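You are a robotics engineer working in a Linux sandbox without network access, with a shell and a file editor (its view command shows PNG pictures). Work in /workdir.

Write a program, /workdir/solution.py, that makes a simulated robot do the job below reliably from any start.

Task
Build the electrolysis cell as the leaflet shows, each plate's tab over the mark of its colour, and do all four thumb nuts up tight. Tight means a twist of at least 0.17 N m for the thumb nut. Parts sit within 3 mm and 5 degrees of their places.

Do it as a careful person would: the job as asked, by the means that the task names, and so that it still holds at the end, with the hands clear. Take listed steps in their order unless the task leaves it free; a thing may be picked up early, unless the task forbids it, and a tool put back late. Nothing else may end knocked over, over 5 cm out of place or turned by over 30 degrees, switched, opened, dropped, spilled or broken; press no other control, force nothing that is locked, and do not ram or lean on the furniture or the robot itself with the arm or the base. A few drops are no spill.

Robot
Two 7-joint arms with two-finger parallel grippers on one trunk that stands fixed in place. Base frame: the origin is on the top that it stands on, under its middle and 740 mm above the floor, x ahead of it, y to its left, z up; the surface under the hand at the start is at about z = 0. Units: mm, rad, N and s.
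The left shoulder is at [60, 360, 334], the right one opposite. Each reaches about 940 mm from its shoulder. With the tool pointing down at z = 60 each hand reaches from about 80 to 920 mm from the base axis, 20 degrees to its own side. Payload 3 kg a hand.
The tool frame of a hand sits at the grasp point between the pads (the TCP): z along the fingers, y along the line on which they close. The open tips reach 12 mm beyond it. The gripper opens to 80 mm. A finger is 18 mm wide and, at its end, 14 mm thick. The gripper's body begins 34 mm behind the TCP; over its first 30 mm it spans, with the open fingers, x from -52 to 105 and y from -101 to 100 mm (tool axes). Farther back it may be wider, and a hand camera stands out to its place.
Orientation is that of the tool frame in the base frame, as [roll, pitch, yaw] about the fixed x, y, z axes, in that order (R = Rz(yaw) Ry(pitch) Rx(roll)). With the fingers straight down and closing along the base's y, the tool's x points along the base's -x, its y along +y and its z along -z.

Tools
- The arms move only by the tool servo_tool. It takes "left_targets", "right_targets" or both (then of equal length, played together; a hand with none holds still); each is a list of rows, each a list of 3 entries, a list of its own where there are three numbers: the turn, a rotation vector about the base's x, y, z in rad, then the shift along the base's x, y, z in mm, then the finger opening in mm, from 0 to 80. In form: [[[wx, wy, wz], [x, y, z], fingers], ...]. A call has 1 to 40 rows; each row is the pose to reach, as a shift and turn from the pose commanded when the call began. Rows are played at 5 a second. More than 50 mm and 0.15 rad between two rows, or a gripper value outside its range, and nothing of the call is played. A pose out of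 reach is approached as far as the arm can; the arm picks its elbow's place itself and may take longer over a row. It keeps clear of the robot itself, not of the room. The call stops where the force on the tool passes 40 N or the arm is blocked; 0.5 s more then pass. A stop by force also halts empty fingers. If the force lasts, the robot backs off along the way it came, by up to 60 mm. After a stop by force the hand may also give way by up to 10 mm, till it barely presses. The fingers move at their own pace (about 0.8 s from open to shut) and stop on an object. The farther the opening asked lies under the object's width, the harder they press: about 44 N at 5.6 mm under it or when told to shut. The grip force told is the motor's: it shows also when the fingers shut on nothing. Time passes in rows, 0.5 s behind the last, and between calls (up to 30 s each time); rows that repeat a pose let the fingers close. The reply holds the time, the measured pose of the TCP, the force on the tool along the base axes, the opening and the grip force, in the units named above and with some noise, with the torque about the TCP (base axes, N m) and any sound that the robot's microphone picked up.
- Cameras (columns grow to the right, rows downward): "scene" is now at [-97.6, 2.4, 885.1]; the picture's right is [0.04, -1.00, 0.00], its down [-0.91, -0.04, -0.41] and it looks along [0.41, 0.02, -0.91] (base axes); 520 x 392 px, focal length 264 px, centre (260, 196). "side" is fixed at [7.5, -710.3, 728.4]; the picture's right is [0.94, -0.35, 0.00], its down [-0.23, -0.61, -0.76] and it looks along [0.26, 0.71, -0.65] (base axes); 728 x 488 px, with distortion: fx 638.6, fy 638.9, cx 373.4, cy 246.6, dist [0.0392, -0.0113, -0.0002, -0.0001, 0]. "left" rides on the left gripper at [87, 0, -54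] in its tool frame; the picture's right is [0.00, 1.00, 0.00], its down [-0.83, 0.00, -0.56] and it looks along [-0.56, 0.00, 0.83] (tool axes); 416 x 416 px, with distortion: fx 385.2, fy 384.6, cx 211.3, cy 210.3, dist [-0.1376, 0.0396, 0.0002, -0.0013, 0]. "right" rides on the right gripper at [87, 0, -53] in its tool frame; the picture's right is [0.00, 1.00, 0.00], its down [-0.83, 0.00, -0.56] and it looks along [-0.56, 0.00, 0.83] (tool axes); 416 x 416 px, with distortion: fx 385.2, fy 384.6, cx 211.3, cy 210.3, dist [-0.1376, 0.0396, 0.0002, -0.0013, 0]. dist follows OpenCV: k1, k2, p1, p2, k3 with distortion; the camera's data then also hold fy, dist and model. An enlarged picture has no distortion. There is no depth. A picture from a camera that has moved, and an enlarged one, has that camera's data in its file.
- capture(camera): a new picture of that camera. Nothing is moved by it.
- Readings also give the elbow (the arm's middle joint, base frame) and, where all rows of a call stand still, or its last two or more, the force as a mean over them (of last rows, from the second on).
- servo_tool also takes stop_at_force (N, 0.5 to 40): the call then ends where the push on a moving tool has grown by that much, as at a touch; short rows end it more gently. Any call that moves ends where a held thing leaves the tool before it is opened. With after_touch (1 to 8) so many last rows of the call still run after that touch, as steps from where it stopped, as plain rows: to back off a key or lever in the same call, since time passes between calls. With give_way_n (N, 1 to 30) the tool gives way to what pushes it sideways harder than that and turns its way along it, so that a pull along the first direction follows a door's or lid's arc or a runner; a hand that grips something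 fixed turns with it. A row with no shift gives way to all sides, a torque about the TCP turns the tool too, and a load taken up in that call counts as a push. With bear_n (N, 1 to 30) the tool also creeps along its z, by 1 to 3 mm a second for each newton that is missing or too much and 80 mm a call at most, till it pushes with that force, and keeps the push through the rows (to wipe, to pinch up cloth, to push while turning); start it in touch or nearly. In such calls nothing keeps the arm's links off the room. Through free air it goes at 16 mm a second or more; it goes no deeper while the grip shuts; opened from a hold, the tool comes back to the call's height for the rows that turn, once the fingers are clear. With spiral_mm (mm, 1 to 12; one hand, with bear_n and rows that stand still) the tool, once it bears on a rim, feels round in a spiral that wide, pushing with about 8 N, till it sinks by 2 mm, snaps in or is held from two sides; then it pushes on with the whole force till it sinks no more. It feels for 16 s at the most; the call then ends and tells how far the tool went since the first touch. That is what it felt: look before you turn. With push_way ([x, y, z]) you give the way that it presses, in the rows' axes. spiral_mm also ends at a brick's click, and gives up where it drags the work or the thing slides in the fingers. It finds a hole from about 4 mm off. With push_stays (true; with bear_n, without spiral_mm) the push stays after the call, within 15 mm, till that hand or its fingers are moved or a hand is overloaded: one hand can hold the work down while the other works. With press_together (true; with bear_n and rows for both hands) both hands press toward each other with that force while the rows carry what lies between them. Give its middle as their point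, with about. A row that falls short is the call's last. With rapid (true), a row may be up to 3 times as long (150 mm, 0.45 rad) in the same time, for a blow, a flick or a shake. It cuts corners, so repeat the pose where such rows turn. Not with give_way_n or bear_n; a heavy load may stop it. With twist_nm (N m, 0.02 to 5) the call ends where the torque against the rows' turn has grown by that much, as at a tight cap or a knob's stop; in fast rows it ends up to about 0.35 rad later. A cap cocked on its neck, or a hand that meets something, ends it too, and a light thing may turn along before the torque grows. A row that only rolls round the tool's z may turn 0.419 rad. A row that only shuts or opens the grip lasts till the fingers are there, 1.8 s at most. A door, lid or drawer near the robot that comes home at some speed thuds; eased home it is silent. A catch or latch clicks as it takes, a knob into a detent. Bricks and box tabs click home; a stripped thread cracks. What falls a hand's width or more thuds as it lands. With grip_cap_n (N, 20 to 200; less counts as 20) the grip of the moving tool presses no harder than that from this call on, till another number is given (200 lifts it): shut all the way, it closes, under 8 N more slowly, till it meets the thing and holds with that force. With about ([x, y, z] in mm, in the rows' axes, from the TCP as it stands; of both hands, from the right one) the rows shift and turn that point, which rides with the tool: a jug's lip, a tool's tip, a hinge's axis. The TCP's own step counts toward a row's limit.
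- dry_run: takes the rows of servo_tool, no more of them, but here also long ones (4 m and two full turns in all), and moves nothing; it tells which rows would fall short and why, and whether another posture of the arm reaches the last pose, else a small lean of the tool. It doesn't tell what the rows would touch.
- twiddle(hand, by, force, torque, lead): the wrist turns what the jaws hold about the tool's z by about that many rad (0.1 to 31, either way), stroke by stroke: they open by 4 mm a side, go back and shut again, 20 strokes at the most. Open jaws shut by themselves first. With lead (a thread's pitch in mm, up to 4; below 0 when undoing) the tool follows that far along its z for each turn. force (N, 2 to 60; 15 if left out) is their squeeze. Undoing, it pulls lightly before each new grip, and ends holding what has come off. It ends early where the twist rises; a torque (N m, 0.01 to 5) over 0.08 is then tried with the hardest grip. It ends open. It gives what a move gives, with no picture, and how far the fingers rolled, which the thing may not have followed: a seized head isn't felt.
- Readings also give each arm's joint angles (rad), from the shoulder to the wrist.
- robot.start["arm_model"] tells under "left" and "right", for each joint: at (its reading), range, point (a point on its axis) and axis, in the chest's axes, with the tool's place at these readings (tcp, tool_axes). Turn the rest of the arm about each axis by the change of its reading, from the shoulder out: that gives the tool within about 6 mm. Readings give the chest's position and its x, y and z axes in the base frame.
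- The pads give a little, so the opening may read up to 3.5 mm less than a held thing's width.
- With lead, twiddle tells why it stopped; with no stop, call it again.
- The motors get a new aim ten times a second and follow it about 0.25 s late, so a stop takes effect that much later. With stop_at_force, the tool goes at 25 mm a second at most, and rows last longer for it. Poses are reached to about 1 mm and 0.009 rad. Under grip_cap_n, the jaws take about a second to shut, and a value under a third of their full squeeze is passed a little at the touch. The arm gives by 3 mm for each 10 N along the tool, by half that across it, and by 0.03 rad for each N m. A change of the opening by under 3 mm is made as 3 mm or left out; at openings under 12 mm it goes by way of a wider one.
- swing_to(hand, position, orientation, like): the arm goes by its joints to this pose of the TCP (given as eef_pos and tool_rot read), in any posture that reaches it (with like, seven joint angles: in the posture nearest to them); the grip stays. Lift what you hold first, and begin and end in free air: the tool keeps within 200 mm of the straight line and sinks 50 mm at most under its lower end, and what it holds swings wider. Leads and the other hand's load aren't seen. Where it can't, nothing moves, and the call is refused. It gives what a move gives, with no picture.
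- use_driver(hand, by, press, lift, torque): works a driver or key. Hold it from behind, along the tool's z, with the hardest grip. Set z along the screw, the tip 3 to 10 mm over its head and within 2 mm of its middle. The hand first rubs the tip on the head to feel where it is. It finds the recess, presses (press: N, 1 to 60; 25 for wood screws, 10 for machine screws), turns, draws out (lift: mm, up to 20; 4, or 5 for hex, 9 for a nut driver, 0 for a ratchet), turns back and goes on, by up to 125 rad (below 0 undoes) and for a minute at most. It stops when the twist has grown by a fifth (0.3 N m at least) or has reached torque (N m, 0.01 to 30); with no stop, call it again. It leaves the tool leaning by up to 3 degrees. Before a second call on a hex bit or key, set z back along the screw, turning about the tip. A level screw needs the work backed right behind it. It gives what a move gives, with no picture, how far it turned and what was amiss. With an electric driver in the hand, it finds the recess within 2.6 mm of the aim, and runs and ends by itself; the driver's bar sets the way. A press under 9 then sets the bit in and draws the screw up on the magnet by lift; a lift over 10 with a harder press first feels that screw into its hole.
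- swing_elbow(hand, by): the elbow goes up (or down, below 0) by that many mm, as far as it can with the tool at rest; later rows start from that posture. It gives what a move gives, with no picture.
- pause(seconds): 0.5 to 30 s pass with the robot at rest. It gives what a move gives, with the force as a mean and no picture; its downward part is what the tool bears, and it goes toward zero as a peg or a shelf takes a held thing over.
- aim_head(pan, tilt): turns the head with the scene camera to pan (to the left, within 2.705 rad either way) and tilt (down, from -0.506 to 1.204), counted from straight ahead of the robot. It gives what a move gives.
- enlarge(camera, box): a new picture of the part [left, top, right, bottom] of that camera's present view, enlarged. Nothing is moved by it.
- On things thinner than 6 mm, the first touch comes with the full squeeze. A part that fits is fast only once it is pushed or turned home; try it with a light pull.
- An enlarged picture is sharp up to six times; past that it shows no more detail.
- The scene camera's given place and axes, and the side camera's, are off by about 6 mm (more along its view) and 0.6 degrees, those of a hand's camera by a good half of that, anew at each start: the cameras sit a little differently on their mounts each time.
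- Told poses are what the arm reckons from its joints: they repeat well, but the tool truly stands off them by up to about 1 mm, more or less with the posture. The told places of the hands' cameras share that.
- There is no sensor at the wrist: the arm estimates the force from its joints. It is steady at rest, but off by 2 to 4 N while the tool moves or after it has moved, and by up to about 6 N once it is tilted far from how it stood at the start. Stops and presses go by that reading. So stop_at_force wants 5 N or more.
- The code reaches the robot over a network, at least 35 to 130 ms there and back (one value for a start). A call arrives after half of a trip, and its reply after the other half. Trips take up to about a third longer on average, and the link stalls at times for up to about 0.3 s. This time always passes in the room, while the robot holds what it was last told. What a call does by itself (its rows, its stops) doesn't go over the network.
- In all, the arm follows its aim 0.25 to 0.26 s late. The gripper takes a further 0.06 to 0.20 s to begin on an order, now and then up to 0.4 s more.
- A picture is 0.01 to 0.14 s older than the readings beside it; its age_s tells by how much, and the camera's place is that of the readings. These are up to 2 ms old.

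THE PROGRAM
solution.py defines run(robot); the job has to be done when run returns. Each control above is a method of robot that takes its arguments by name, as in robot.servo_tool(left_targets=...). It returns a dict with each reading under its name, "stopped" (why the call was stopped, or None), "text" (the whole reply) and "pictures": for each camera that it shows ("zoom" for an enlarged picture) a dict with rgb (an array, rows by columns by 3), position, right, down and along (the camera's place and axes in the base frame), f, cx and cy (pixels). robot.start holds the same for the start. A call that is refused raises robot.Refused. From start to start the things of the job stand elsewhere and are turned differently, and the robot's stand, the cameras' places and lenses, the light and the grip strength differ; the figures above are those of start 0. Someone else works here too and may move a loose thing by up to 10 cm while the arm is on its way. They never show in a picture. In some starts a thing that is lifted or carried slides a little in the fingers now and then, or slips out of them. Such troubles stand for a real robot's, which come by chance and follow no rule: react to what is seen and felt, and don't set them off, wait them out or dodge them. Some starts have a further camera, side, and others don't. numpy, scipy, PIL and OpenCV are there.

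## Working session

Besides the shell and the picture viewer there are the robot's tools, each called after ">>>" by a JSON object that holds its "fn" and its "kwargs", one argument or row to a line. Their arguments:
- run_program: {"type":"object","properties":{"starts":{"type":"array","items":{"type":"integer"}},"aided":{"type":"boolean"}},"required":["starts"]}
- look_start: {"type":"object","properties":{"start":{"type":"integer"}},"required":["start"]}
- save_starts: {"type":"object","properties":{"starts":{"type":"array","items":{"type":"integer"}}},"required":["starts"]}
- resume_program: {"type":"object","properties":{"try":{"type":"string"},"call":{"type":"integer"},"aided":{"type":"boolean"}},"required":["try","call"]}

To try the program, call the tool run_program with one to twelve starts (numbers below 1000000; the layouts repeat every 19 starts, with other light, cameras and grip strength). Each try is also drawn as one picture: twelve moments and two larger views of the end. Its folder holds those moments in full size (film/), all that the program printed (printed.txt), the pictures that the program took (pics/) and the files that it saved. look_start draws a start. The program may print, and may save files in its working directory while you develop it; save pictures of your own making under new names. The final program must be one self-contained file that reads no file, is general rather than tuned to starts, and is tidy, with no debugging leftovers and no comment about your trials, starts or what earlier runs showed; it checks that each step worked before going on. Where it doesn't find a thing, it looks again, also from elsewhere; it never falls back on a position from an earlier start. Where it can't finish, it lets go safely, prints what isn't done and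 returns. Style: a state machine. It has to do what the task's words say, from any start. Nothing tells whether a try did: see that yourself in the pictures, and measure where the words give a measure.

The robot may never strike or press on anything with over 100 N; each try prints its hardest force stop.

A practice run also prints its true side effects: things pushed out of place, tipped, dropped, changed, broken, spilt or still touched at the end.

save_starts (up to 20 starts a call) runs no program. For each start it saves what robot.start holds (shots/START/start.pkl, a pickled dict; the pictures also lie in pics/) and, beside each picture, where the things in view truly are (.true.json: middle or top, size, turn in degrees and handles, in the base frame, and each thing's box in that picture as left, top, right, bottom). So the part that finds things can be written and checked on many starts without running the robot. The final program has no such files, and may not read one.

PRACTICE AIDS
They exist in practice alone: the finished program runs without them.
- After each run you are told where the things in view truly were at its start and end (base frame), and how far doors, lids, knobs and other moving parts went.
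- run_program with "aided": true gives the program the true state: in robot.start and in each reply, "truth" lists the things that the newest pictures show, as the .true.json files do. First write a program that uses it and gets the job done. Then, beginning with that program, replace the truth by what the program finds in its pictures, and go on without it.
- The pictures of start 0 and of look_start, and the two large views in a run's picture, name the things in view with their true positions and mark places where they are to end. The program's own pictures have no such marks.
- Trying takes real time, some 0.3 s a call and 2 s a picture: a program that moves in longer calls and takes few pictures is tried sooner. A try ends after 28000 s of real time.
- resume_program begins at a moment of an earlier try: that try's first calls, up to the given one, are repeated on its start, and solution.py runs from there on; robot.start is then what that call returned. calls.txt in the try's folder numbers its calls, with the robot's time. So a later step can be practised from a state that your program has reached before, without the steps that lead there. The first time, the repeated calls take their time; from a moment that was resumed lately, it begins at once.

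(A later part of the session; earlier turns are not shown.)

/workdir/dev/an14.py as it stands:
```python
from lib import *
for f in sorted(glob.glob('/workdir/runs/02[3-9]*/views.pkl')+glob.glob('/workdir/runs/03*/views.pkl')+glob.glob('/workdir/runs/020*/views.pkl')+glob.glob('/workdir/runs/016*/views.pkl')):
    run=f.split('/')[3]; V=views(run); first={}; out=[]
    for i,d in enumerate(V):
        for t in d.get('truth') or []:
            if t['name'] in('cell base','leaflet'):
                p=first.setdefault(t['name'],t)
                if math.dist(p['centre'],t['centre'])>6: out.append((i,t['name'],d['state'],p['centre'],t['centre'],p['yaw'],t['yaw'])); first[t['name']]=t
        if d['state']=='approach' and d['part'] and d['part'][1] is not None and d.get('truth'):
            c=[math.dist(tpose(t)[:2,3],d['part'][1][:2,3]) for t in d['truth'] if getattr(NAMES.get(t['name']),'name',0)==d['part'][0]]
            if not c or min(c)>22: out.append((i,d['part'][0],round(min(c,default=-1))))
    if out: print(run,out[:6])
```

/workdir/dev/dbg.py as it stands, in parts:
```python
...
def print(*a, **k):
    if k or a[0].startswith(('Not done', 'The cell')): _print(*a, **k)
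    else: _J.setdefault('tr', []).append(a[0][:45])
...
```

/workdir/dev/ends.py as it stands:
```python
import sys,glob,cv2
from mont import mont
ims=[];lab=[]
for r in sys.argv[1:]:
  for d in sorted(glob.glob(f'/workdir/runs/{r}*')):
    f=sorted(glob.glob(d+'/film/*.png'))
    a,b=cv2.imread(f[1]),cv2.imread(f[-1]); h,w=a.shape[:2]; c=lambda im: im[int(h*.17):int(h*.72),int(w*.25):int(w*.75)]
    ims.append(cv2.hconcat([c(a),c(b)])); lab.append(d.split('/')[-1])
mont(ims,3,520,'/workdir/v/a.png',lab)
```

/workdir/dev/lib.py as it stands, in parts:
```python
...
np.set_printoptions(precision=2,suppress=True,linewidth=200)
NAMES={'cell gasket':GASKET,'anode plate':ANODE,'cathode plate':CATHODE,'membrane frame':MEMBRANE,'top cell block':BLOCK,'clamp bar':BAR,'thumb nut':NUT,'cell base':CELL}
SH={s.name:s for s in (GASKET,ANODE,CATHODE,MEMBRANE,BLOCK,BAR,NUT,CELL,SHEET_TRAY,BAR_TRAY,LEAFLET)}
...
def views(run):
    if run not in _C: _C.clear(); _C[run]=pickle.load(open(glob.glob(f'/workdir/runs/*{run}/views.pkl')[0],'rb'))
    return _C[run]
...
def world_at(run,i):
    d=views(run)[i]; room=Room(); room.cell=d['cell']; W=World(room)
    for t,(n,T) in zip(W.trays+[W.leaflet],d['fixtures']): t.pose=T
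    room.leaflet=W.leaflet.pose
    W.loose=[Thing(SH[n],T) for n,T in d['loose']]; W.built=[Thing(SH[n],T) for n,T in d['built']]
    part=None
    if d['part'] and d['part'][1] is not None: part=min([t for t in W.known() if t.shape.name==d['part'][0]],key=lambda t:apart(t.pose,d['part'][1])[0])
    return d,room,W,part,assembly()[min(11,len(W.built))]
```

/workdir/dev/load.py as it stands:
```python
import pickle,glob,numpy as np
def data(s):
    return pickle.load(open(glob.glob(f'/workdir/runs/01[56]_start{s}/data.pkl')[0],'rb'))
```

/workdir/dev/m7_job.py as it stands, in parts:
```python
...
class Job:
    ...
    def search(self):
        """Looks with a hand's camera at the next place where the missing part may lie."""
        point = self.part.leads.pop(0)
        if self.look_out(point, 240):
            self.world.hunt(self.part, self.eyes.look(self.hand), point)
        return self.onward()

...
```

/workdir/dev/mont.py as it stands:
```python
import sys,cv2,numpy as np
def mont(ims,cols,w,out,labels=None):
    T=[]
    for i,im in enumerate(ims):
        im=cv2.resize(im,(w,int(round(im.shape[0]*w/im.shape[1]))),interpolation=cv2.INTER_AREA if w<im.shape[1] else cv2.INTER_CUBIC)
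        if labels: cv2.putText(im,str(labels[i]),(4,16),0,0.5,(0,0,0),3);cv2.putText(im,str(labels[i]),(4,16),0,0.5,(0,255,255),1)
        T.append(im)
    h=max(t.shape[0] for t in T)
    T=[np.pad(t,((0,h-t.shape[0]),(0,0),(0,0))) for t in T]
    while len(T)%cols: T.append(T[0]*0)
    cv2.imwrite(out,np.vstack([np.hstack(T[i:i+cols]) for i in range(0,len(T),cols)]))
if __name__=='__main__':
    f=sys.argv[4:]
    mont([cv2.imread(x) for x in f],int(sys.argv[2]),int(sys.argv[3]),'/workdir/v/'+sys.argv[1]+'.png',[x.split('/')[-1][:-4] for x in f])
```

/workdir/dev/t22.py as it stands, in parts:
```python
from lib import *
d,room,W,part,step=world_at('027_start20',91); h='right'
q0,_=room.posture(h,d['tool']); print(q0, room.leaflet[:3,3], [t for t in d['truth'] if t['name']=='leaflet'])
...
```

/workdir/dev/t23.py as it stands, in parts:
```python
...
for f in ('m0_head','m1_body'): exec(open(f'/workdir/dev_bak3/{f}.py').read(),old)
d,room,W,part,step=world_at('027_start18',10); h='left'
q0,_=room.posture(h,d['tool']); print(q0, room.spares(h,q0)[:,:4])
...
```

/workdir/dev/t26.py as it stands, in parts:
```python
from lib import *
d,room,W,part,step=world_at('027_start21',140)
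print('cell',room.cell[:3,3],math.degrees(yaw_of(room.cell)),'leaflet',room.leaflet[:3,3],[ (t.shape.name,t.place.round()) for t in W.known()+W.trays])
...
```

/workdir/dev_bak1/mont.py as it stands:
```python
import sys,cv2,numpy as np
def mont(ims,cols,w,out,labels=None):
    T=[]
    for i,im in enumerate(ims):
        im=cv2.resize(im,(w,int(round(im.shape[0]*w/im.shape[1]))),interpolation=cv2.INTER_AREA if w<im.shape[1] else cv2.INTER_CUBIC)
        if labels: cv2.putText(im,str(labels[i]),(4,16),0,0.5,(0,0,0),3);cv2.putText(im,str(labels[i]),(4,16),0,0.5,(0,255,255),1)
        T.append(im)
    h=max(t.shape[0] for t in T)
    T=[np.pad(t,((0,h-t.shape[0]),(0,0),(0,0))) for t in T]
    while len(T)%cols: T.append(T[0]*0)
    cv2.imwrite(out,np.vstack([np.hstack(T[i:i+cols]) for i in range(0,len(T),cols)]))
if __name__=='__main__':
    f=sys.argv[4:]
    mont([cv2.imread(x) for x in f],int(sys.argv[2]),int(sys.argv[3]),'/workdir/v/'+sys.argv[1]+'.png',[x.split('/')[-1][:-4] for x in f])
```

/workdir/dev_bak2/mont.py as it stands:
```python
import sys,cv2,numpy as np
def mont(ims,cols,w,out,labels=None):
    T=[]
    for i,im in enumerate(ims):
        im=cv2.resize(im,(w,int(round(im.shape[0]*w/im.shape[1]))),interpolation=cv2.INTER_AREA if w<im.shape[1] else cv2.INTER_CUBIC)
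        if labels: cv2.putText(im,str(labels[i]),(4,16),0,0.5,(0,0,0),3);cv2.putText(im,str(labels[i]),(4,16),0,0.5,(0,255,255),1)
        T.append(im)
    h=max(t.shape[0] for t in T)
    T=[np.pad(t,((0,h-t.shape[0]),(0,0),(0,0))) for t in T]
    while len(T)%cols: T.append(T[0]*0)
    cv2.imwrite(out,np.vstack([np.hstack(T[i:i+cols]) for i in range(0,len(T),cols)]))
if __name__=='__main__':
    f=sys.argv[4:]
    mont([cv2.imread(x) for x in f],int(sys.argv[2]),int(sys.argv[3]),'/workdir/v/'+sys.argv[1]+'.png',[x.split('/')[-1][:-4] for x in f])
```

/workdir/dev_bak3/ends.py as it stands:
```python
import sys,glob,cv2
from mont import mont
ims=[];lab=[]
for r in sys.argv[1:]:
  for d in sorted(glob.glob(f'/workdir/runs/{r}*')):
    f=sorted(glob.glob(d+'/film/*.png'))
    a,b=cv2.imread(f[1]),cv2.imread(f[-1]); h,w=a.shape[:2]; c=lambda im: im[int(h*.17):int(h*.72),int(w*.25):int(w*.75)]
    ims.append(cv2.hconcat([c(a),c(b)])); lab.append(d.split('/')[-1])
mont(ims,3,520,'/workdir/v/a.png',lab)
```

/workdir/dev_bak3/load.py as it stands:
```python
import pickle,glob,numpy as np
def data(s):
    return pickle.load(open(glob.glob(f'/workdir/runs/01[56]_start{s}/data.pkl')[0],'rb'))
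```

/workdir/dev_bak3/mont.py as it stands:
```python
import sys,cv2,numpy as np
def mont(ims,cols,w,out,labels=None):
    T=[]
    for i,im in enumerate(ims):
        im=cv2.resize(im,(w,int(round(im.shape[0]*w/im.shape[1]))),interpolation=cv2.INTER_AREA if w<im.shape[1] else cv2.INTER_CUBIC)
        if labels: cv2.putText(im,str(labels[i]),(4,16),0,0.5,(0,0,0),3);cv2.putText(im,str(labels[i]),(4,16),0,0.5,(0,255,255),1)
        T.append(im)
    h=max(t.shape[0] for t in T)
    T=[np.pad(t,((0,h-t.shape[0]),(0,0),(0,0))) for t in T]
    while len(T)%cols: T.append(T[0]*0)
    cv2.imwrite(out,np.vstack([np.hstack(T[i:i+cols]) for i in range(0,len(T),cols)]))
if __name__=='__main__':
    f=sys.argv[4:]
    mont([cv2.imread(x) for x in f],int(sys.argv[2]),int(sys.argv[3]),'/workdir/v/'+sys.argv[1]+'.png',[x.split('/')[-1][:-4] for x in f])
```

View /workdir/v/a.png

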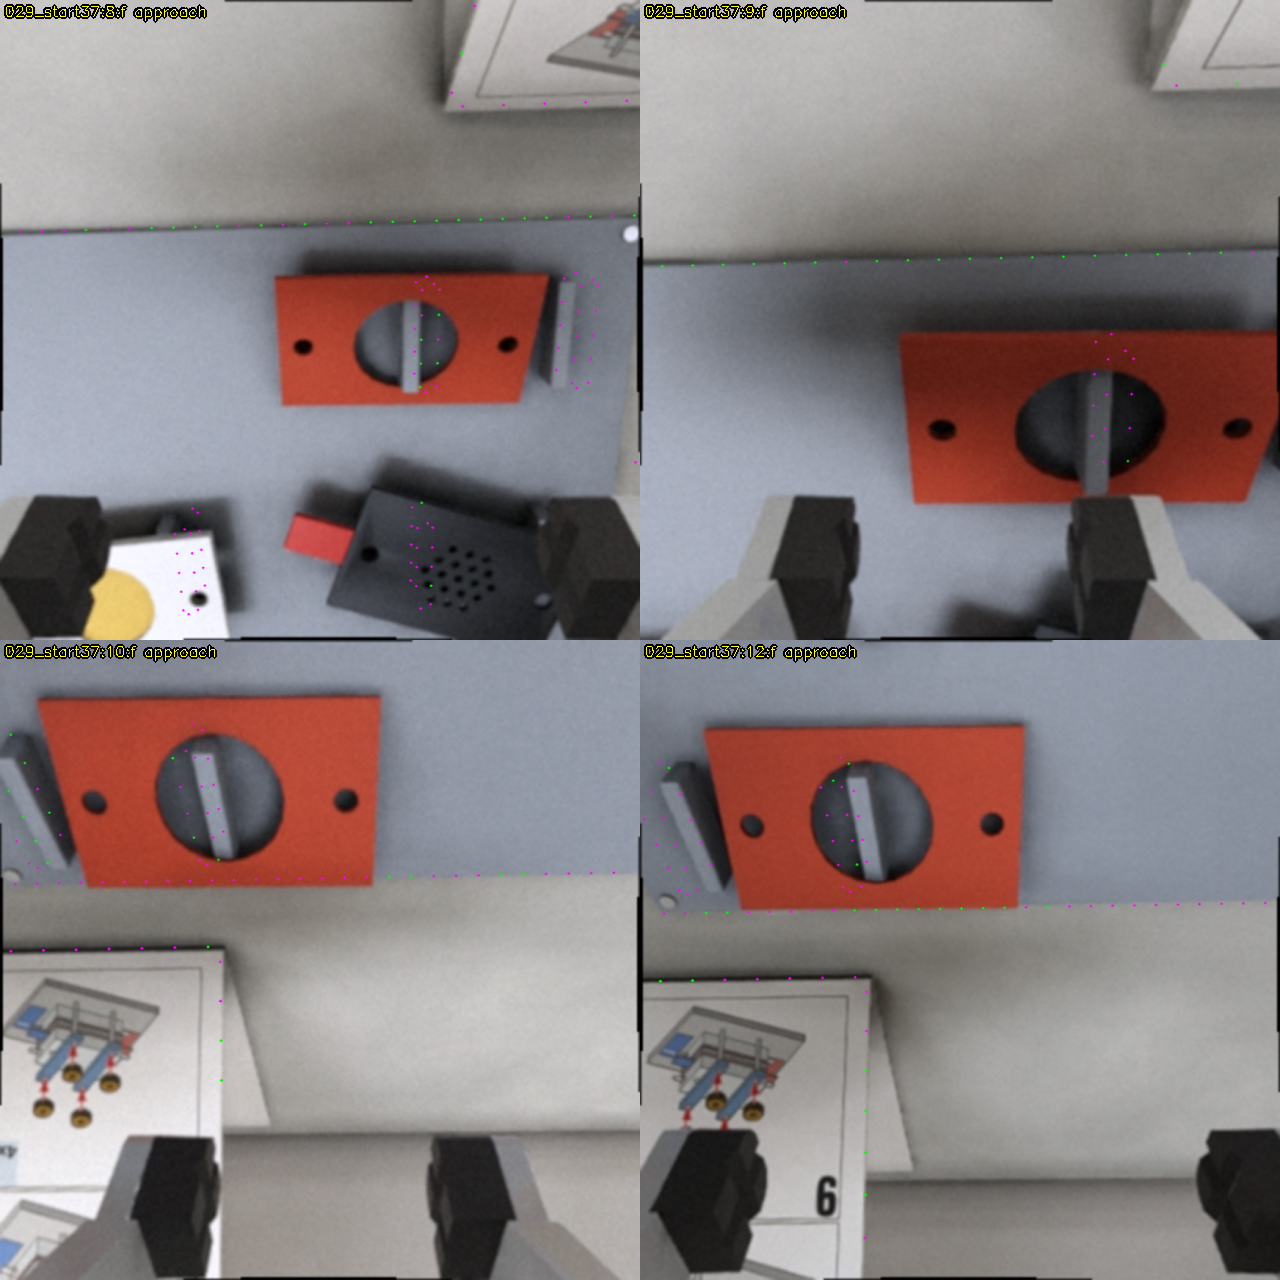

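```bash
cd /workdir/dev; cat > t27.py <<'E'
from lib import *
import sys
for r in ('027_start18','029_start37','027_start20','029_start39','027_start21','029_start40','027_start22','029_start41','027_start24','029_start43','027_start25','029_start44'):
    V=views(r); t=V[0]['truth']
    print(r,' '.join(f"{x['name'].split()[-1][:4]}{[int(c) for c in x['centre'][:2]]}" for x in t if x['name'] not in('thumb nut','clamp bar')).replace(', ',','))
    seq=[]
    for d in V:
        T=d['fixtures'][0][1]
        if T is not None:
            p=tuple(np.round(T[:2,3]).astype(int).tolist())
            if not seq or seq[-1]!=p: seq.append(p)
    print('     tray',seq)
E
python3 t27.py
```

```text
027_start18 base[166,77] gask[214,453] plat[311,314] fram[298,443] plat[207,309] gask[403,324] bloc[200,-163] leaf[579,100]
     tray [(308, 368), (310, 368), (309, 369), (311, 370), (310, 370), (310, 371), (310, 370)]
029_start37 base[166,77] gask[214,453] plat[311,314] fram[298,443] plat[207,309] gask[403,324] bloc[200,-163] leaf[579,100]
     tray [(310, 363), (309, 365), (310, 362), (309, 363), (309, 364), (310, 362), (309, 365), (310, 365), (309, 364), (309, 365), (309, 363), (310, 365), (309, 364), (309, 363)]
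027_start20 base[179,-48] gask[275,344] plat[342,216] fram[369,352] plat[261,220] gask[425,185] bloc[235,-313] leaf[630,-30]
     tray [(363, 265), (359, 270), (359, 269), (360, 271), (359, 271), (360, 269), (360, 271), (360, 269), (361, 269)]
029_start39 base[179,-48] gask[275,345] plat[342,216] fram[369,352] plat[261,220] gask[424,185] bloc[235,-313] leaf[630,-30]
     tray [(362, 270), (360, 270), (360, 271), (360, 270), (361, 270), (360, 269)]
027_start21 base[290,5] gask[269,347] plat[363,220] fram[442,358] plat[275,202] gask[452,223] bloc[260,-175] leaf[623,-35]
     tray [(360, 274), (359, 270), (359, 269), (359, 270), (360, 269), (359, 269), (359, 270), (360, 270), (360, 271), (359, 270)]
029_start40 base[290,5] gask[269,347] plat[363,220] fram[442,358] plat[275,202] gask[452,223] bloc[260,-175] leaf[623,-35]
     tray [(360, 269), (361, 269), (359, 270), (360, 270), (361, 270), (360, 270), (359, 270), (361, 270), (360, 270), (360, 271)]
027_start22 base[180,-79] gask[237,298] plat[318,148] fram[362,303] plat[223,173] gask[403,166] bloc[154,-233] leaf[550,-123]
     tray [(309, 223), (310, 220), (310, 221), (309, 221), (309, 220), (309, 222), (310, 222), (310, 220), (309, 220), (309, 221), (310, 221), (310, 220)]
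029_start41 base[180,-79] gask[237,298] plat[319,148] fram[362,302] plat[223,173] gask[403,166] bloc[154,-234] leaf[550,-123]
     tray [(315, 219), (310, 220), (311, 221), (310, 220), (311, 220), (312, 220), (311, 220), (311, 217)]
027_start24 base[215,36] gask[213,399] plat[330,257] fram[321,400] plat[229,274] gask[405,245] bloc[200,-217] leaf[558,43]
     tray [(314, 318), (308, 321), (310, 321), (310, 320), (309, 320), (310, 318), (310, 319), (310, 320), (309, 319), (310, 320), (310, 319)]
029_start43 base[215,36] gask[213,399] plat[330,257] fram[321,400] plat[229,274] gask[405,245] bloc[200,-217] leaf[558,43]
     tray [(311, 320), (310, 321), (309, 320), (310, 320), (311, 319)]
027_start25 base[366,-7] gask[255,352] plat[360,207] fram[357,341] plat[278,200] gask[463,202] bloc[236,-293] leaf[627,-19]
     tray [(357, 270), (360, 271), (359, 272), (360, 272), (359, 271), (359, 270), (359, 271), (359, 270), (360, 271)]
029_start44 base[366,-7] gask[255,352] plat[360,207] fram[357,341] plat[278,200] gask[463,202] bloc[236,-293] leaf[627,-20]
     tray [(362, 269), (361, 270), (361, 271), (360, 271), (361, 271), (360, 270), (361, 270), (360, 270)]
```

```bash
cd /workdir/dev; cut -c1-200 ../runs/029_start41/log.txt | sed -n '108,140p'; echo; cut -c1-220 ../runs/029_start43/log.txt | sed -n '270,372p'; python3 an14.py 029 2>&1 | tail -20
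```

```text
  look 13 l
    best_fit gasket (179.1 -76.0 66.3 y-179 t2) 0.54  err[-0.9  5.  -4.7] tt1
    best_fit gasket (177.3 -81.4 71.1 y-179 t2) 0.51  err[-2.7 -0.4  0.1] tt1
    best_fit cell base (179.5 -78.7 0.0 y1 t0) 0.61  err[-0.5  0.3  0. ] tt0
    fit cell base (179.5 -78.7 0.0 y1 t0) 0.61  err[-0.5  0.3  0. ] tt0
  #69 115.2 servo l {'stop_at_force': 8.0} [148.5 -84.3  81.2] y-89 t3 w 26.2 g 20.4 F [0.3, 0.4, 0.5] Mz 0.12  
  look 14 l
    best_fit gasket (180.3 -79.2 69.6 y-179 t1) 0.54  err[-0.7  3.8 -3.4] tt2
    best_fit gasket (178.3 -83.4 73.5 y-179 t3) 0.51  err[-2.7 -0.4  0.5] tt2
    best_fit cell base (179.2 -78.4 0.0 y1 t0) 0.65  err[-0.8  0.6  0. ] tt0
    fit cell base (179.2 -78.4 0.0 y1 t0) 0.65  err[-0.8  0.6  0. ] tt0
   plan left (147.4 -83.6 43.2 y-89 t178) c-1.4 w29.0 o0   part (402.8 165.4 16.7 y-93 t14) held (-4.8 -32.0 11.3 y90 t178) cpu2
INSERT gasket 0
  #72 117.6 servo l  [147.6 -83.4  75.8] y-89 t2 w 26.2 g 20.1 F [0.2, 0.7, 0.5] Mz 0.07  
  #73 118.3 servo l  [147.6 -83.4  75.9] y-89 t2 w 26.2 g 20.4 F [0.2, 0.7, 0.6] Mz 0.07  
  #74 119.8 servo l {'stop_at_force': 12.0} [147.4 -83.7  68.4] y-89 t2 w 26.2 g 20.3 F [0.1, 0.0, 1.3] Mz 0.11 stopped in row 4 (left hand): the force on the tool changed by as much 
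  #75 125.6 servo l {'bear_n': 12.0, 'spiral_mm': 4, 'push_way': [0, 0, -1]} [146.3 -79.5  42.8] y-89 t2 w 25.9 g 20.4 F [0.2, -0.1, 0.1] Mz 0.2 stopped in row 2 (left hand): the force on the tool pas
  #76 126.7 servo l  [146.3 -79.5  42.7] y-89 t2 w 37.1 g 0.1 F [0.0, -0.2, 0.3] Mz 0.19  
  #77 127.9 servo l  [146.6 -79.7  67.5] y-89 t2 w 37.1 g 0.0 F [-0.5, 1.6, -0.4] Mz 0.08  
  #78 129.1 servo l  [147.3 -83.5 132.9] y-89 t2 w 37.1 g 0.2 F [0.3, 2.2, 0.4] Mz 0.05  
CHECK gasket 0
  look 15 l
    best_fit cell base (179.4 -78.4 -0.1 y1 t0) 0.68  err[ 0.4  0.6 -0.1] tt0
    fit cell base (179.4 -78.4 -0.1 y1 t0) 0.69  err[ 0.4  0.6 -0.1] tt0
    best_fit gasket (179.1 -77.7 30.6 y-179 t1) 0.71  err[ 0.1  0.3 -1.4] tt0
CHOOSE anode plate 1
   plan left (333.1 157.5 45.3 y93 t180) c1.7 w56.0 o66   part (333.1 157.5 41.8 y93 t0) held None cpu1
APPROACH anode plate 1
  #81 135.2 swing l  [333.4 157.9 155.1] y93 t0 w 37.1 g 0.1 F [0.2, 0.8, 0.7] Mz 0.18  
  look 16 l
    locate anode plate (319.4 135.8 18.0 y94 t0) 0.67  err[-0.5 -0.3 -2. ] tt0
    locate cathode plate (219.2 182.4 12.7 y-88 t3) 0.72  err[-3.6 -2.6 -7.3] tt0
    best_fit sheet tray (309.9 220.1 -0.0 y0 t0) 0.56 

  #171 247.6 servo l  [320.6 400.4 134.3] y103 t0 w 55.0 g 22.9 F [-0.2, -0.6, -0.2] Mz -0.21  
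CARRY membrane frame 2
  look 29 l
    best_fit membrane frame (320.7 400.2 128.5 y-77 t1) 0.59  err[-0.3  0.2 -1.5] tt0
  #174 251.0 swing l  [408.  205.7 117.4] y67 t12 w 55.0 g 21.9 F [-1.0, -1.2, -0.1] Mz -0.12  
  #175 swing_to REFUSED swing_to was refused: it found no way there; nothing moved
  #176 252.9 swing l  [452.8 176.9 228.5] y72 t44 w 55.0 g 21.5 F [0.1, -1.2, -0.3] Mz -0.26  
  #177 256.1 swing l  [214.8  36.2 138.9] y16 t1 w 55.0 g 21.9 F [0.8, -0.1, 0.3] Mz -0.03  
   plan left (215.2 35.9 49.0 y16 t179) c1.0 w56.0 o0   part (320.7 400.6 20.1 y-77 t0) held (-0.2 -0.1 5.4 y180 t179) cpu1
ALIGN membrane frame 2
  look 30 l
    best_fit membrane frame (216.3 36.6 133.5 y-164 t0) 0.61  err[-0.7 -0.4 -1.5] tt1
    best_fit cell base (215.1 35.8 0.0 y-164 t0) 0.67  err[ 0.1 -0.2  0. ] tt0
    fit cell base (215.1 35.8 0.0 y-164 t0) 0.67  err[ 0.1 -0.2  0. ] tt0
  #180 258.7 servo l  [213.9  35.4  99.1] y16 t0 w 55.0 g 21.7 F [0.3, -0.3, -0.6] Mz -0.13  
  #181 260.3 servo l {'stop_at_force': 8.0} [213.3  34.8  74.8] y16 t0 w 55.0 g 21.1 F [0.5, 0.4, 0.0] Mz -0.04  
  look 31 l
    best_fit membrane frame (214.6 35.5 69.4 y-164 t0) 0.62  err[-0.4  0.5 -0.6] tt0
    best_fit cell base (215.2 35.9 0.1 y-164 t0) 0.68  err[ 0.2 -0.1  0.1] tt0
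    fit cell base (215.2 35.9 0.1 y-164 t0) 0.69  err[ 0.2 -0.1  0.1] tt0
   plan left (213.7 35.4 48.8 y16 t179) c-1.1 w56.0 o0   part (320.7 400.6 20.1 y-77 t0) held (1.7 -0.1 5.5 y180 t179) cpu1
INSERT membrane frame 2
  #184 262.8 servo l  [213.8  35.   70.9] y16 t0 w 55.0 g 22.0 F [-0.1, -0.9, 0.3] Mz 0.07  
  #185 263.6 servo l  [213.7  35.1  70.9] y16 t0 w 55.0 g 22.4 F [0.1, -0.8, 0.1] Mz 0.07  
  #186 264.4 servo l  [213.7  35.1  70.9] y16 t0 w 55.0 g 21.7 F [0.1, -0.8, 0.1] Mz 0.07  
  #187 265.3 servo l  [213.7  35.1  70.9] y16 t0 w 55.0 g 22.4 F [0.1, -0.7, 0.2] Mz 0.06  
  #188 267.6 servo l {'stop_at_force': 12.0} [213.5  35.3  48.8] y16 t1 w 55.0 g 21.7 F [0.7, -1.0, 0.5] Mz 0.01  
  #189 269.1 servo l  [213.5  35.2  48.9] y16 t1 w 64.0 g 0.0 F [0.7, -1.0, 0.7] Mz 0.01  
  #190 270.4 servo l  [213.6  35.4  74. ] y16 t1 w 64.0 g 0.1 F [0.4, 0.1, 0.4] Mz -0.06  
  #191 271.7 servo l  [214.1  35.8 138.3] y16 t1 w 64.0 g 0.0 F [0.3, -0.8, 0.9] Mz -0.21  
CHECK membrane frame 2
  look 32 l
    best_fit cell base (215.2 36.2 -0.1 y-164 t0) 0.71  err[ 0.2  0.2 -0.1] tt0
    fit cell base (215.2 36.3 -0.1 y-164 t0) 0.71  err[ 0.2  0.3 -0.1] tt0
    best_fit membrane frame (215.3 36.2 37.1 y-164 t0) 0.81  err[-0.7  0.2 -0.9] tt0
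CHOOSE cathode plate 3
   plan right (222.6 261.4 20.2 y-94 t160) c14.7 w56.0 o66   part (225.2 290.2 12.7 y-95 t3) held None cpu1
APPROACH cathode plate 3
  #194 276.1 swing l  [330.  -60.  347.2] y30 t1 w 64.0 g 0.0 F [0.9, 0.8, 0.4] Mz -0.16  
  #195 279.0 swing l  [432.8 244.5 821.4] y112 t34 w 64.0 g 0.0 F [-0.9, -0.2, 0.1] Mz -0.03  
  #196 281.2 swing r  [330.   60.7 347.1] y-110 t1 w 63.8 g 0.0 F [-0.3, 2.1, -0.3] Mz 0.1  
  #197 283.2 swing r  [220.5 261.  130.3] y-94 t20 w 63.8 g 0.1 F [-1.6, 0.9, -0.4] Mz 0.11  
  look 33 r
    locate cathode plate (229.5 286.0 18.6 y-93 t1) 0.80  err[-0.2 -0.  -1.4] tt0
    best_fit sheet tray (310.0 319.7 -0.1 y-0 t0) 0.59 
  #200 287.1 servo r  [220.8 260.9 130.4] y-94 t20 w 66.8 g 0.1 F [-1.5, 0.9, -0.4] Mz 0.12  
  #201 290.1 servo r {'stop_at_force': 12.0} [228.2 256.5  69.6] y-94 t20 w 66.8 g 0.1 F [-0.8, 0.8, 0.3] Mz 0.13  
  look 34 r
    locate cathode plate (229.3 286.6 18.7 y-94 t0) 0.77  err[-0.3  0.6 -1.3] tt0
    best_fit sheet tray (310.0 319.6 -0.1 y-0 t0) 0.46 
   plan right (227.5 256.4 24.9 y-94 t160) c11.2 w56.0 o66   part (229.3 285.3 19.4 y-94 t0) held None cpu3
GRIP cathode plate 3
  #204 293.6 servo r  [227.6 256.7  60.2] y-94 t20 w 66.8 g 0.0 F [-1.0, 1.7, -0.8] Mz 0.15  
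  #205 294.9 servo r {'stop_at_force': 8.0} [227.7 255.9  40.3] y-94 t20 w 66.8 g 0.0 F [-1.5, 1.8, -1.5] Mz 0.09  
  #206 295.8 servo r  [227.7 256.   40.5] y-94 t20 w 66.8 g 0.0 F [-1.3, 2.0, -1.3] Mz 0.1  
  #207 296.6 servo r  [227.7 256.   40.5] y-94 t20 w 66.8 g 0.1 F [-1.5, 1.9, -1.3] Mz 0.09  
  #208 297.4 servo r  [228.  256.2  41.6] y-94 t20 w 66.8 g 0.0 F [-1.3, 2.3, -1.6] Mz 0.07  
  #209 298.3 servo r  [227.9 256.2  41.4] y-94 t20 w 66.8 g 0.0 F [-1.3, 2.3, -1.8] Mz 0.06  
  #210 299.9 servo r {'stop_at_force': 5.0} [227.6 256.9  24.8] y-94 t20 w 66.8 g 0.0 F [-1.2, 2.3, -0.7] Mz 0.18  
  #211 301.6 servo r {'grip_cap_n': 20} [227.6 256.8  24.8] y-94 t20 w 55.8 g 22.1 F [-1.2, 2.3, -0.6] Mz 0.18  
  #212 302.9 servo r  [227.7 256.6  40.1] y-94 t20 w 55.8 g 21.9 F [-1.9, 1.1, -2.1] Mz -0.05  
  #213 304.1 servo r  [227.3 256.1  69.9] y-94 t20 w 55.8 g 22.0 F [-1.7, 1.9, -2.5] Mz -0.08  
  #214 305.3 servo r  [227.3 256.1 134.7] y-94 t20 w 55.8 g 22.5 F [-0.1, 0.8, -1.5] Mz 0.01  
CARRY cathode plate 3
  look 35 r
    best_fit cathode plate (229.0 286.6 128.4 y-94 t0) 0.63  err[ 0.2  1.7 -0.6] tt0
   plan right (227.5 256.4 24.9 y-94 t160) c11.2 w56.0 o66   part (229.3 285.3 19.4 y-94 t0) held (-26.4 0.0 16.0 y0 t160) cpu0
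SET_DOWN cathode plate 3
  #217 310.6 swing r  [365.1  39.6 125.2] y-90 t17 w 55.8 g 21.1 F [-1.4, 3.3, -1.1] Mz 0.05  
  #218 312.0 servo r  [364.6  40.3  60. ] y-90 t17 w 55.8 g 22.3 F [-0.7, 1.6, -2.4] Mz 0.1  
  #219 313.9 servo r {'stop_at_force': 8.0} [365.1  40.3  27. ] y-90 t17 w 55.8 g 22.2 F [-1.0, 2.6, -2.3] Mz 0.0  
  #220 315.8 servo r {'stop_at_force': 5.0} [365.8  40.6  14.2] y-90 t17 w 55.8 g 21.9 F [-1.1, 2.0, 0.6] Mz 0.03 stopped in row 5 (right hand): the force on the tool passed its limit  
  #221 316.8 servo r  [365.5  40.6  14.2] y-90 t17 w 63.8 g 0.0 F [-2.0, 2.5, -0.5] Mz 0.04  
  #222 318.2 servo r  [365.7  39.5  59.5] y-90 t17 w 63.8 g 0.0 F [-0.7, 0.5, -0.3] Mz 0.08  
  #223 319.4 servo r  [364.6  39.8 125.2] y-90 t17 w 63.8 g 0.1 F [-0.7, 2.3, -0.8] Mz -0.06  
  look 36 r
    locate cathode plate (365.4 70.3 -0.2 y-90 t1) 0.79  err[-0.6  1.3 -2.2] tt0
CHOOSE cathode plate 3
   plan right (365.4 68.9 12.7 y-90 t180) c2.6 w56.0 o66 floor  part (365.4 68.9 1.5 y-90 t0) held None cpu1
APPROACH cathode plate 3
  #226 323.0 swing r  [363.8 130.1 185.5] y-90 t17 w 63.8 g 0.1 F [-2.0, 2.4, -0.1] Mz 0.06  
  #227 325.0 swing r  [364.7  68.5 122.8] y-90 t0 w 63.8 g 0.0 F [-1.2, 2.1, -0.8] Mz 0.11  
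  look 37 r
    locate cathode plate (365.5 69.1 -0.7 y-90 t4) 0.75  err[-0.5  0.1 -2.7] tt0
  #230 329.6 servo r  [364.9  68.7 122.9] y-90 t0 w 66.8 g 0.1 F [-1.2, 2.2, -0.7] Mz 0.11  
  #231 332.9 servo r {'stop_at_force': 12.0} [365.8  66.8  58. ] y-90 t2 w 66.8 g 0.0 F [-1.7, 0.0, 0.3] Mz 0.2  
  look 38 r
    locate cathode plate (365.6 69.3 0.3 y-90 t1) 0.71  err[-0.4  0.3 -1.7] tt0
   plan right (365.6 68.3 12.7 y-90 t180) c0.6 w56.0 o66 floor  part (365.6 68.3 1.5 y-90 t0) held None cpu3
GRIP cathode plate 3
  #234 335.9 servo r  [365.9  68.8  47.7] y-90 t0 w 66.8 g 0.0 F [-1.0, 1.0, -0.7] Mz 0.08  
  #235 337.3 servo r {'stop_at_force': 8.0} [366.3  68.6  28.6] y-90 t0 w 66.8 g 0.0 F [-0.9, 1.9, -0.1] Mz 0.26  
  #236 338.2 servo r  [366.3  68.5  28.6] y-90 t0 w 66.8 g 0.2 F [-0.9, 2.0, -0.2] Mz 0.27  
  #237 339.0 servo r  [365.6  68.7  28.5] y-90 t0 w 66.8 g 0.1 F [-0.1, 1.8, -0.1] Mz 0.29  
  #238 341.7 servo r {'stop_at_force': 5.0} [365.4  68.3  12.3] y-90 t0 w 66.8 g 0.0 F [0.8, 2.9, -0.8] Mz 0.24 stopped in row 10 (right hand): the force on the tool passed its limit 
  #239 342.5 servo r  [365.4  68.3  12.4] y-90 t0 w 66.8 g 0.1 F [0.8, 2.9, -1.0] Mz 0.25  
  #240 344.2 servo r {'grip_cap_n': 20} [365.3  68.6  13.3] y-90 t0 w 55.5 g 21.9 F [0.0, 2.5, -0.7] Mz 0.16  
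  #241 345.5 servo r  [365.8  68.9  27.7] y-90 t0 w 55.4 g 21.8 F [-0.2, 1.6, -1.9] Mz -0.03  
  #242 346.7 servo r  [365.3  68.3  57.9] y-90 t0 w 55.4 g 21.9 F [-0.2, 1.4, 0.3] Mz -0.1  
  #243 347.9 servo r  [365.1  67.7 122. ] y-90 t0 w 55.5 g 21.5 F [-0.2, -0.3, -1.4] Mz 0.0  
CARRY cathode plate 3
  look 39 r
    best_fit cathode plate (365.6 69.1 109.9 y-90 t0) 0.72  err[-0.4  0.1 -1.1] tt0
023_start3 [(17, 'anode plate', 24), (113, 'cell base', 'tighten', [180.0, -79.0, 40.0], [178.0, -72.0, 40.0], 1.0, 1.0)]
023_start4 [(123, 'thumb nut', 81), (182, 'cell base', 'tighten', [301.0, 121.0, 40.0], [296.0, 117.0, 40.0], 138.0, 135.0)]
023_start6 [(61, 'thumb nut', 53), (81, 'cell base', 'check', [366.0, -7.0, 40.0], [362.0, -12.0, 40.0], 6.0, 9.0)]
025_start0 [(55, 'top block', 83)]
025_start15 [(117, 'cell base', 'tighten', [317.0, -36.0, 40.0], [313.0, -31.0, 40.0], -170.0, -178.0)]
025_start17 [(49, 'top block', 75)]
025_start4 [(9, 'gasket', 31)]
027_start20 [(78, 'thumb nut', 48), (92, 'leaflet', 'carry', [630.0, -30.0, 133.0], [372.0, 252.0, 38.0], -89.0, -116.0), (93, 'leaflet', 'carry', [372.0, 252.0, 38.0], [381.0, 276.0, 50.0], -116.0, -124.0), (94, 'leaflet', 'carry', [381.0, 276.0, 50.0], [321.0, 274.0, 62.0], -124.0, -115.0), (95, 'leaflet', 'carry', [321.0, 274.0, 62.0], [324.0, 280.0, 53.0], -115.0, -115.0), (96, 'leaflet', 'carry', [324.0, 280.0, 53.0], [364.0, 299.0, 38.0], -115.0, -109.0)]
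027_start22 [(9, 'gasket', 24)]
029_start39 [(43, 'top block', 81)]
029_start40 [(64, 'thumb nut', 64)]
029_start41 [(16, 'anode plate', 25), (85, 'cell base', 'run_down', [180.0, -79.0, 40.0], [169.0, -77.0, 40.0], 1.0, 6.0)]
029_start43 [(50, 'top block', 75)]
```

```bash
cd /workdir/dev; n=$(grep -n "look 84 " ../runs/029_start41/log.txt | cut -d: -f1); cut -c1-200 ../runs/029_start41/log.txt | sed -n "$((n-8)),$((n+62))p"
```

```text
    fit thumb nut (154.2 -37.8 169.9 y31 t2) 0.50  err[1.2 1.2 0.9] tt0
    fit thumb nut (153.7 -38.1 169.6 y31 t2) 0.52  err[0.7 0.9 0.6] tt0
    fit thumb nut (153.2 -38.5 169.3 y31 t1) 0.51  err[0.2 0.5 0.3] tt0
    fit thumb nut (153.1 -38.5 169.3 y31 t1) 0.51  err[0.1 0.5 0.3] tt0
    best_fit cell base (179.6 -78.2 0.2 y0 t0) 0.65  err[0.6 0.8 0.2] tt0
    fit cell base (179.6 -78.2 0.2 y0 t0) 0.76  err[0.6 0.8 0.2] tt0
  #476 776.2 servo r  [153.5 -38.4 126.5] y30 t0 w 22.4 g 27.1 F [0.4, 0.8, 0.8] Mz 0.07  
  #477 777.8 servo r {'stop_at_force': 8.0} [153.5 -37.7 101.9] y30 t0 w 22.4 g 27.5 F [1.3, 1.2, -1.3] Mz 0.1  
  look 84 r
    fit thumb nut (152.9 -38.0 94.4 y30 t1) 0.48  err[-0.1  0.   0.4] tt0
    fit thumb nut (153.1 -37.8 94.6 y30 t1) 0.49  err[0.1 0.2 0.6] tt0
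    fit thumb nut (152.8 -38.0 94.4 y30 t1) 0.47  err[-0.2 -0.   0.4] tt0
    fit thumb nut (152.6 -38.2 94.2 y30 t1) 0.47  err[-0.4 -0.2  0.2] tt0
    fit thumb nut (152.3 -38.3 94.4 y30 t4) 0.40  err[-0.7 -0.3  0.4] tt0
    fit thumb nut (151.5 -39.0 93.6 y30 t4) 0.42  err[-1.5 -1.  -0.4] tt0
    fit thumb nut (151.1 -39.2 93.3 y30 t4) 0.42  err[-1.9 -1.2 -0.7] tt0
    fit thumb nut (153.8 -37.4 95.0 y30 t2) 0.47  err[0.8 0.6 1. ] tt0
    fit thumb nut (153.4 -37.6 94.8 y30 t2) 0.48  err[0.4 0.4 0.8] tt0
    fit thumb nut (153.1 -37.8 94.6 y30 t2) 0.49  err[0.1 0.2 0.6] tt0
    fit thumb nut (151.9 -38.8 94.3 y30 t11) 0.35  err[-1.1 -0.8  0.3] tt0
    fit thumb nut (151.2 -39.2 93.7 y30 t11) 0.36  err[-1.8 -1.2 -0.3] tt0
    fit thumb nut (150.7 -39.5 93.4 y30 t11) 0.36  err[-2.3 -1.5 -0.6] tt0
    fit thumb nut (152.9 -38.0 94.4 y30 t1) 0.48  err[-0.1  0.   0.4] tt0
    best_fit cell base (179.5 -77.8 0.2 y0 t0) 0.61  err[0.5 1.2 0.2] tt0
    fit cell base (179.6 -77.8 0.3 y0 t0) 0.73  err[0.6 1.2 0.3] tt0
   plan right (154.0 -38.0 86.7 y30 t180) c-0.8 w24.0 o0   part (319.1 -429.5 7.5 y0 t0) held (-0.6 -0.3 7.2 y0 t179) cpu2
THREAD thumb nut 11
  #480 780.8 servo r  [153.9 -38.3  97. ] y30 t0 w 22.4 g 26.9 F [0.0, 0.5, -0.7] Mz 0.27  
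  #481 781.5 servo r  [153.9 -38.3  97. ] y30 t0 w 22.4 g 28.0 F [-0.1, 0.5, -0.7] Mz 0.27  
  #482 782.3 servo r  [153.7 -37.2  97. ] y31 t0 w 22.4 g 28.0 F [0.0, 0.4, 0.5] Mz 0.1  
  #483 783.2 servo r  [154.2 -38.2  96.7] y30 t0 w 22.4 g 27.7 F [0.3, 0.6, -0.3] Mz -0.02  
  #484 784.7 servo r {'stop_at_force': 5.0} [153.7 -37.9  92.2] y30 t0 w 21.7 g 25.2 F [0.7, 0.3, 1.4] Mz -0.07 stopped in row 5 (right hand): the force on the tool changed by as muc 
  #485 790.5 servo r {'bear_n': 5.0, 'about': [-0.6666132853724491, -0.006499853206342721, -7.199417648330822]} [155.9 -38.1  81. ] y-176 t0 w 16.4 g 21.5 F [12.4, -2.7, 1.5] Mz -0.02  
  #486 791.2 servo r {'stop_at_force': 11.0} [156.1 -38.2  81. ] y-176 t0 w 15.7 g 25.8 F [2.0, -0.8, 0.1] Mz -0.09 stopped in row 1 (right hand): the force on the tool changed by as muc 
  #487 792.2 servo r  [156.3 -38.   81. ] y-176 t0 w 31.8 g 0.1 F [1.9, 1.6, -0.6] Mz -0.13  
  #488 794.3 servo r  [156.4 -38.2 105.7] y-176 t0 w 31.8 g 0.2 F [0.4, 2.2, -0.9] Mz -0.08  
  #489 795.5 servo r  [156.5 -38.8 141.2] y-176 t0 w 31.8 g 0.0 F [1.0, 0.1, 0.9] Mz -0.2  
  #490 796.4 servo r  [156.5 -38.7 176.8] y-176 t0 w 31.8 g 0.0 F [0.9, 0.5, -0.4] Mz -0.2  
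RUN_DOWN  12
  #491 801.9 swing r  [205.4 -37.5 181.5] y0 t0 w 31.8 g 0.0 F [-1.1, 0.9, 0.1] Mz 0.08  
  #492 803.0 servo r  [205.6 -37.6 126.8] y0 t0 w 31.8 g 0.0 F [0.5, 0.9, 0.3] Mz 0.21  
  look 85 r
    best_fit cell base (173.0 -73.7 -0.0 y-1 t0) 0.20  err[ 4.   3.3 -0. ] tt0
    locate cell base (169.5 -76.3 0.4 y5 t0) 0.53  err[0.5 0.7 0.4] tt0
    fit cell base (169.3 -76.5 0.2 y5 t0) 0.67  err[0.3 0.5 0.2] tt0
    fit cell base (169.4 -76.5 0.3 y5 t0) 0.75  err[0.4 0.5 0.3] tt0
  #495 806.4 servo r  [191.7 -34.7 111.4] y1 t0 w 31.8 g 0.0 F [1.3, 2.0, -0.5] Mz 0.17  
  #496 807.8 servo r {'stop_at_force': 8.0} [191.5 -34.1  91.5] y1 t0 w 31.8 g 0.1 F [1.0, 0.5, -0.1] Mz -0.01  
  #497 808.9 servo r {'grip_cap_n': 20} [191.5 -34.4  91.4] y1 t0 w 22.4 g 17.0 F [0.7, -0.3, 0.3] Mz 0.08  
  #498 811.3 servo r  [191.3 -34.4  90.8] y154 t0 w 21.7 g 19.4 F [-0.1, 0.1, 0.7] Mz 0.07  
  #499 812.2 servo r  [191.2 -34.3  90.8] y154 t0 w 32.5 g 0.0 F [-0.1, 0.4, 0.7] Mz 0.1  
  #500 814.7 servo r  [191.5 -34.1  90.7] y1 t0 w 32.5 g 0.1 F [0.4, 0.5, 0.7] Mz -0.1  
   STROKE nut 0 a3.6 twist 0.00 h4.39
  #501 816.1 servo r {'grip_cap_n': 20} [191.4 -34.4  90.3] y1 t0 w 23.1 g 17.3 F [-0.1, 1.0, 1.1] Mz -0.08  
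  #502 818.4 servo r  [191.3 -34.7  89.8] y154 t0 w 23.1 g 16.9 F [0.8, -0.2, 0.2] Mz 0.08  
  #503 819.4 servo r  [191.3 -34.7  89.7] y154 t0 w 33.2 g 0.1 F [0.4, 0.1, 0.2] Mz 0.1  
  #504 821.9 servo r  [191.  -34.5  90.4] y1 t0 w 33.2 g 0.0 F [0.0, 0.0, 0.1] Mz 0.04  
   STROKE nut 0 a3.6 twist 0.00 h3.81
  #505 822.6 servo r  [191.  -34.5  90.4] y1 t0 w 33.2 g 0.0 F [0.0, 0.0, 0.2] Mz 0.04  
  #506 823.4 servo r  [191.7 -34.5  90.5] y0 t0 w 33.2 g 0.2 F [-0.3, 0.2, 0.1] Mz 0.0  
  #507 824.1 servo r  [191.9 -33.4  90.2] y1 t0 w 33.2 g 0.0 F [-0.5, 0.5, -0.3] Mz 0.03  
  #508 824.9 servo r  [191.8 -33.5  90.1] y1 t0 w 33.2 g 0.0 F [-0.6, 0.1, -0.3] Mz 0.05  
  #509 826.3 servo r {'grip_cap_n': 20} [191.7 -34.5  89.9] y0 t0 w 22.4 g 17.4 F [-0.2, -2.2, 0.9] Mz 0.03  
  #510 828.6 servo r  [191.  -34.4  89.4] y154 t0 w 21.7 g 21.2 F [0.8, 0.3, -0.4] Mz -0.06  
  #511 829.6 servo r  [191.  -34.4  89.4] y154 t0 w 32.5 g 0.0 F [1.0, 0.7, -0.6] Mz -0.03  
  #512 832.0 servo r  [190.9 -34.5  89.3] y1 t0 w 32.5 g 0.0 F [0.8, 0.0, 0.6] Mz 0.05  
   STROKE nut 0 a3.6 twist 0.00 h3.24
  #513 832.7 servo r  [191.7 -33.8  90.3] y0 t0 w 32.5 g 0.0 F [0.1, -1.1, 0.1] Mz -0.01  
  #514 833.5 servo r  [191.3 -33.9  90. ] y1 t0 w 32.5 g 0.0 F [0.2, 0.6, 0.1] Mz 0.01  
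  #515 834.3 servo r  [191.4 -33.9  90. ] y1 t0 w 32.5 g 0.0 F [0.2, 0.6, 0.1] Mz -0.01  
  #516 835.0 servo r  [191.3 -33.9  90. ] y0 t0 w 32.5 g 0.0 F [0.4, 0.1, 0.3] Mz 0.04  
```

```bash
cd /workdir/dev; python3 ends.py 029
```

```text
(no output)
```

View /workdir/v/a.png

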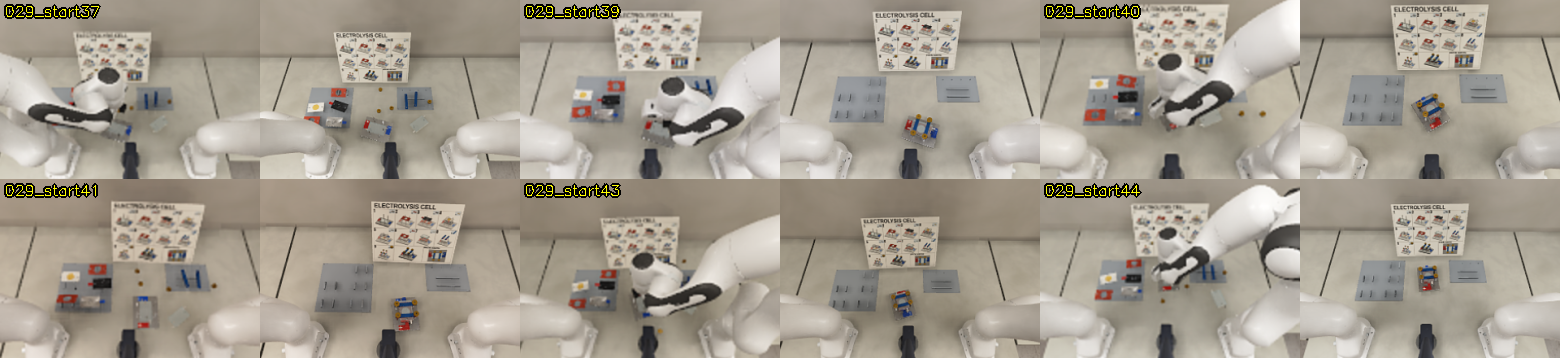

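```bash
cd /workdir/dev; cat > an15.py <<'E'
import sys,glob,re
for r in sys.argv[1:]:
  for f in sorted(glob.glob(f'/workdir/runs/{r}*/log.txt')):
    L=open(f).read().split('\n'); out=[]
    for n,l in enumerate(L):
        if l.startswith('THREAD'):
            seq=[]
            for m in L[n+1:n+16]:
                if not m.startswith('  #'): 
                    if m.startswith('TROUBLE'): seq.append('T')
                    break
                g=re.search(r'\[ *(-?[\d.]+) +(-?[\d.]+) +(-?[\d.]+) *\] y.* w ([\d.]+) .*F \[(.*?), (.*?), (.*?)\]',m)
                if '{' in m: seq.append(('S' if 'spiral' in m else 'R' if 'about' in m else '')+f"{float(g[3]):.1f}"+(f"/w{float(g[4]):.0f}/F{float(g[7]):.0f}" if 'about' in m else ''))
            out.append(' '.join(seq))
    print(f.split('/')[3][4:],' | '.join(out))
E
python3 an15.py 023 024 025 026 027 029; grep -ln "bear_n" e*.py x*.py
```

```text
start15 
start3 92.7 R92.2/w23/F2 | 91.9 R91.4/w23/F1 | 91.9 R91.7/w23/F5 | 92.0 R91.4/w22/F4
start4 92.1 R91.4/w23/F3 | 92.4 R91.8/w22/F5 | 93.2 S93.1 R92.3/w21/F6 | 92.4 R91.9/w23/F2
start6 92.9 R92.3/w23/F3 | 94.0 S93.7 T | 94.5 S92.2 R92.0/w21/F3 | 92.7 R92.1/w21/F7
start6 
start0 91.8 R91.5/w22/F6 91.5 | 92.3 R91.8/w22/F4 91.8 | 91.5 R91.0/w23/F4 91.0 | 92.7 R92.0/w22/F3 92.0
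start13 92.4 R92.0/w21/F5 92.1 | 92.2 R91.6/w21/F4 91.6 | 99.3 R98.8/w22/F4 98.8 | 91.8 R91.3/w21/F2 91.3
start15 92.2 R91.6/w22/F3 91.6 | 91.8 R91.0/w22/F5 91.4 | 92.3 R91.5/w22/F5 91.5 | 92.6 R91.8/w22/F4 91.8
start17 94.0 R93.6/w23/F2 94.7 | 92.1 R91.5/w23/F3 91.3 | 91.4 R91.0/w23/F8 90.9 | 92.1 R91.5/w22/F4 91.5
start18 
start4 91.5 R91.1/w22/F4 91.1 | 92.3 R91.8/w23/F6 91.8 | 91.9 R91.6/w22/F2 91.6 | 92.4 R91.9/w22/F4 91.8
start4 
start18 92.5 R91.9/w23/F4 91.9 | 92.2 R91.4/w22/F4 91.4 | 91.6 R91.2/w22/F3 91.2 | 91.9 R91.3/w23/F5 91.3
start20 91.8 R91.3/w22/F5 91.2 | 91.4 R90.6/w23/F2 90.7 | 92.7 R92.3/w22/F5 92.1 | 91.8 R91.2/w23/F3 91.0
start21 92.7 R91.9/w22/F4 91.9 | 94.7 R94.2/w22/F5 94.1 | 91.8 R91.3/w22/F4 91.2 | 94.1 R89.9/w22/F1 97.8 T | 96.3 S93.5 R94.0/w22/F6 100.4 T | 96.3 R95.4/w22/F-0 95.4
start22 92.2 R91.5/w22/F2 91.6 | 92.2 R91.8/w23/F6 91.7 | 92.5 R92.2/w23/F8 92.2 | 91.9 R90.5/w22/F3 90.4
start24 91.6 R91.0/w22/F5 91.1 | 94.2 R93.8/w23/F2 93.7 | 92.1 R91.6/w22/F5 91.6 | 92.8 R92.2/w22/F4 92.2
start25 91.8 R91.2/w22/F6 91.2 | 91.8 R91.2/w22/F5 91.2 | 92.8 R92.3/w21/F5 92.4 | 97.7 S91.6 R92.8/w22/F7 99.4 T | 104.3 R85.0/w22/F5 91.6 T | 105.7 R86.1/w22/F2 93.8 T | 101.0 R85.3/w22/F2 92.9 T | 107.1 R88.6/w22/F1 96.3 T | 108.0 R94.7/w22/F1 102.8 T | 108.5 R100.7/w22/F0 109.1 T | 93.9 R93.1/w22/F2 93.1
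start37 
start39 91.5 R91.0/w23/F4 90.9 | 92.0 R91.3/w23/F4 91.3 | 92.2 R91.9/w22/F5 91.8 | 92.2 R91.4/w22/F4 91.4
start40 92.3 R91.4/w23/F6 91.6 | 92.1 R91.6/w23/F7 91.6 | 92.0 R91.3/w22/F6 91.2 | 91.5 R90.7/w22/F5 90.3
start41 91.8 R91.4/w23/F4 91.4 | 92.5 R91.7/w23/F5 92.5 | 91.9 R91.2/w22/F5 91.2 | 92.2 R81.0/w16/F2 81.0
start43 91.4 R90.5/w23/F1 90.4 | 94.5 R93.8/w23/F2 93.8 | 91.8 R91.3/w22/F6 91.3 | 92.2 R91.6/w22/F5 91.6
start44 92.9 R92.5/w22/F2 92.5 | 94.8 R94.1/w23/F4 94.0 | 92.4 R91.8/w23/F2 91.8 | 92.4 R91.8/w22/F6 91.9
```

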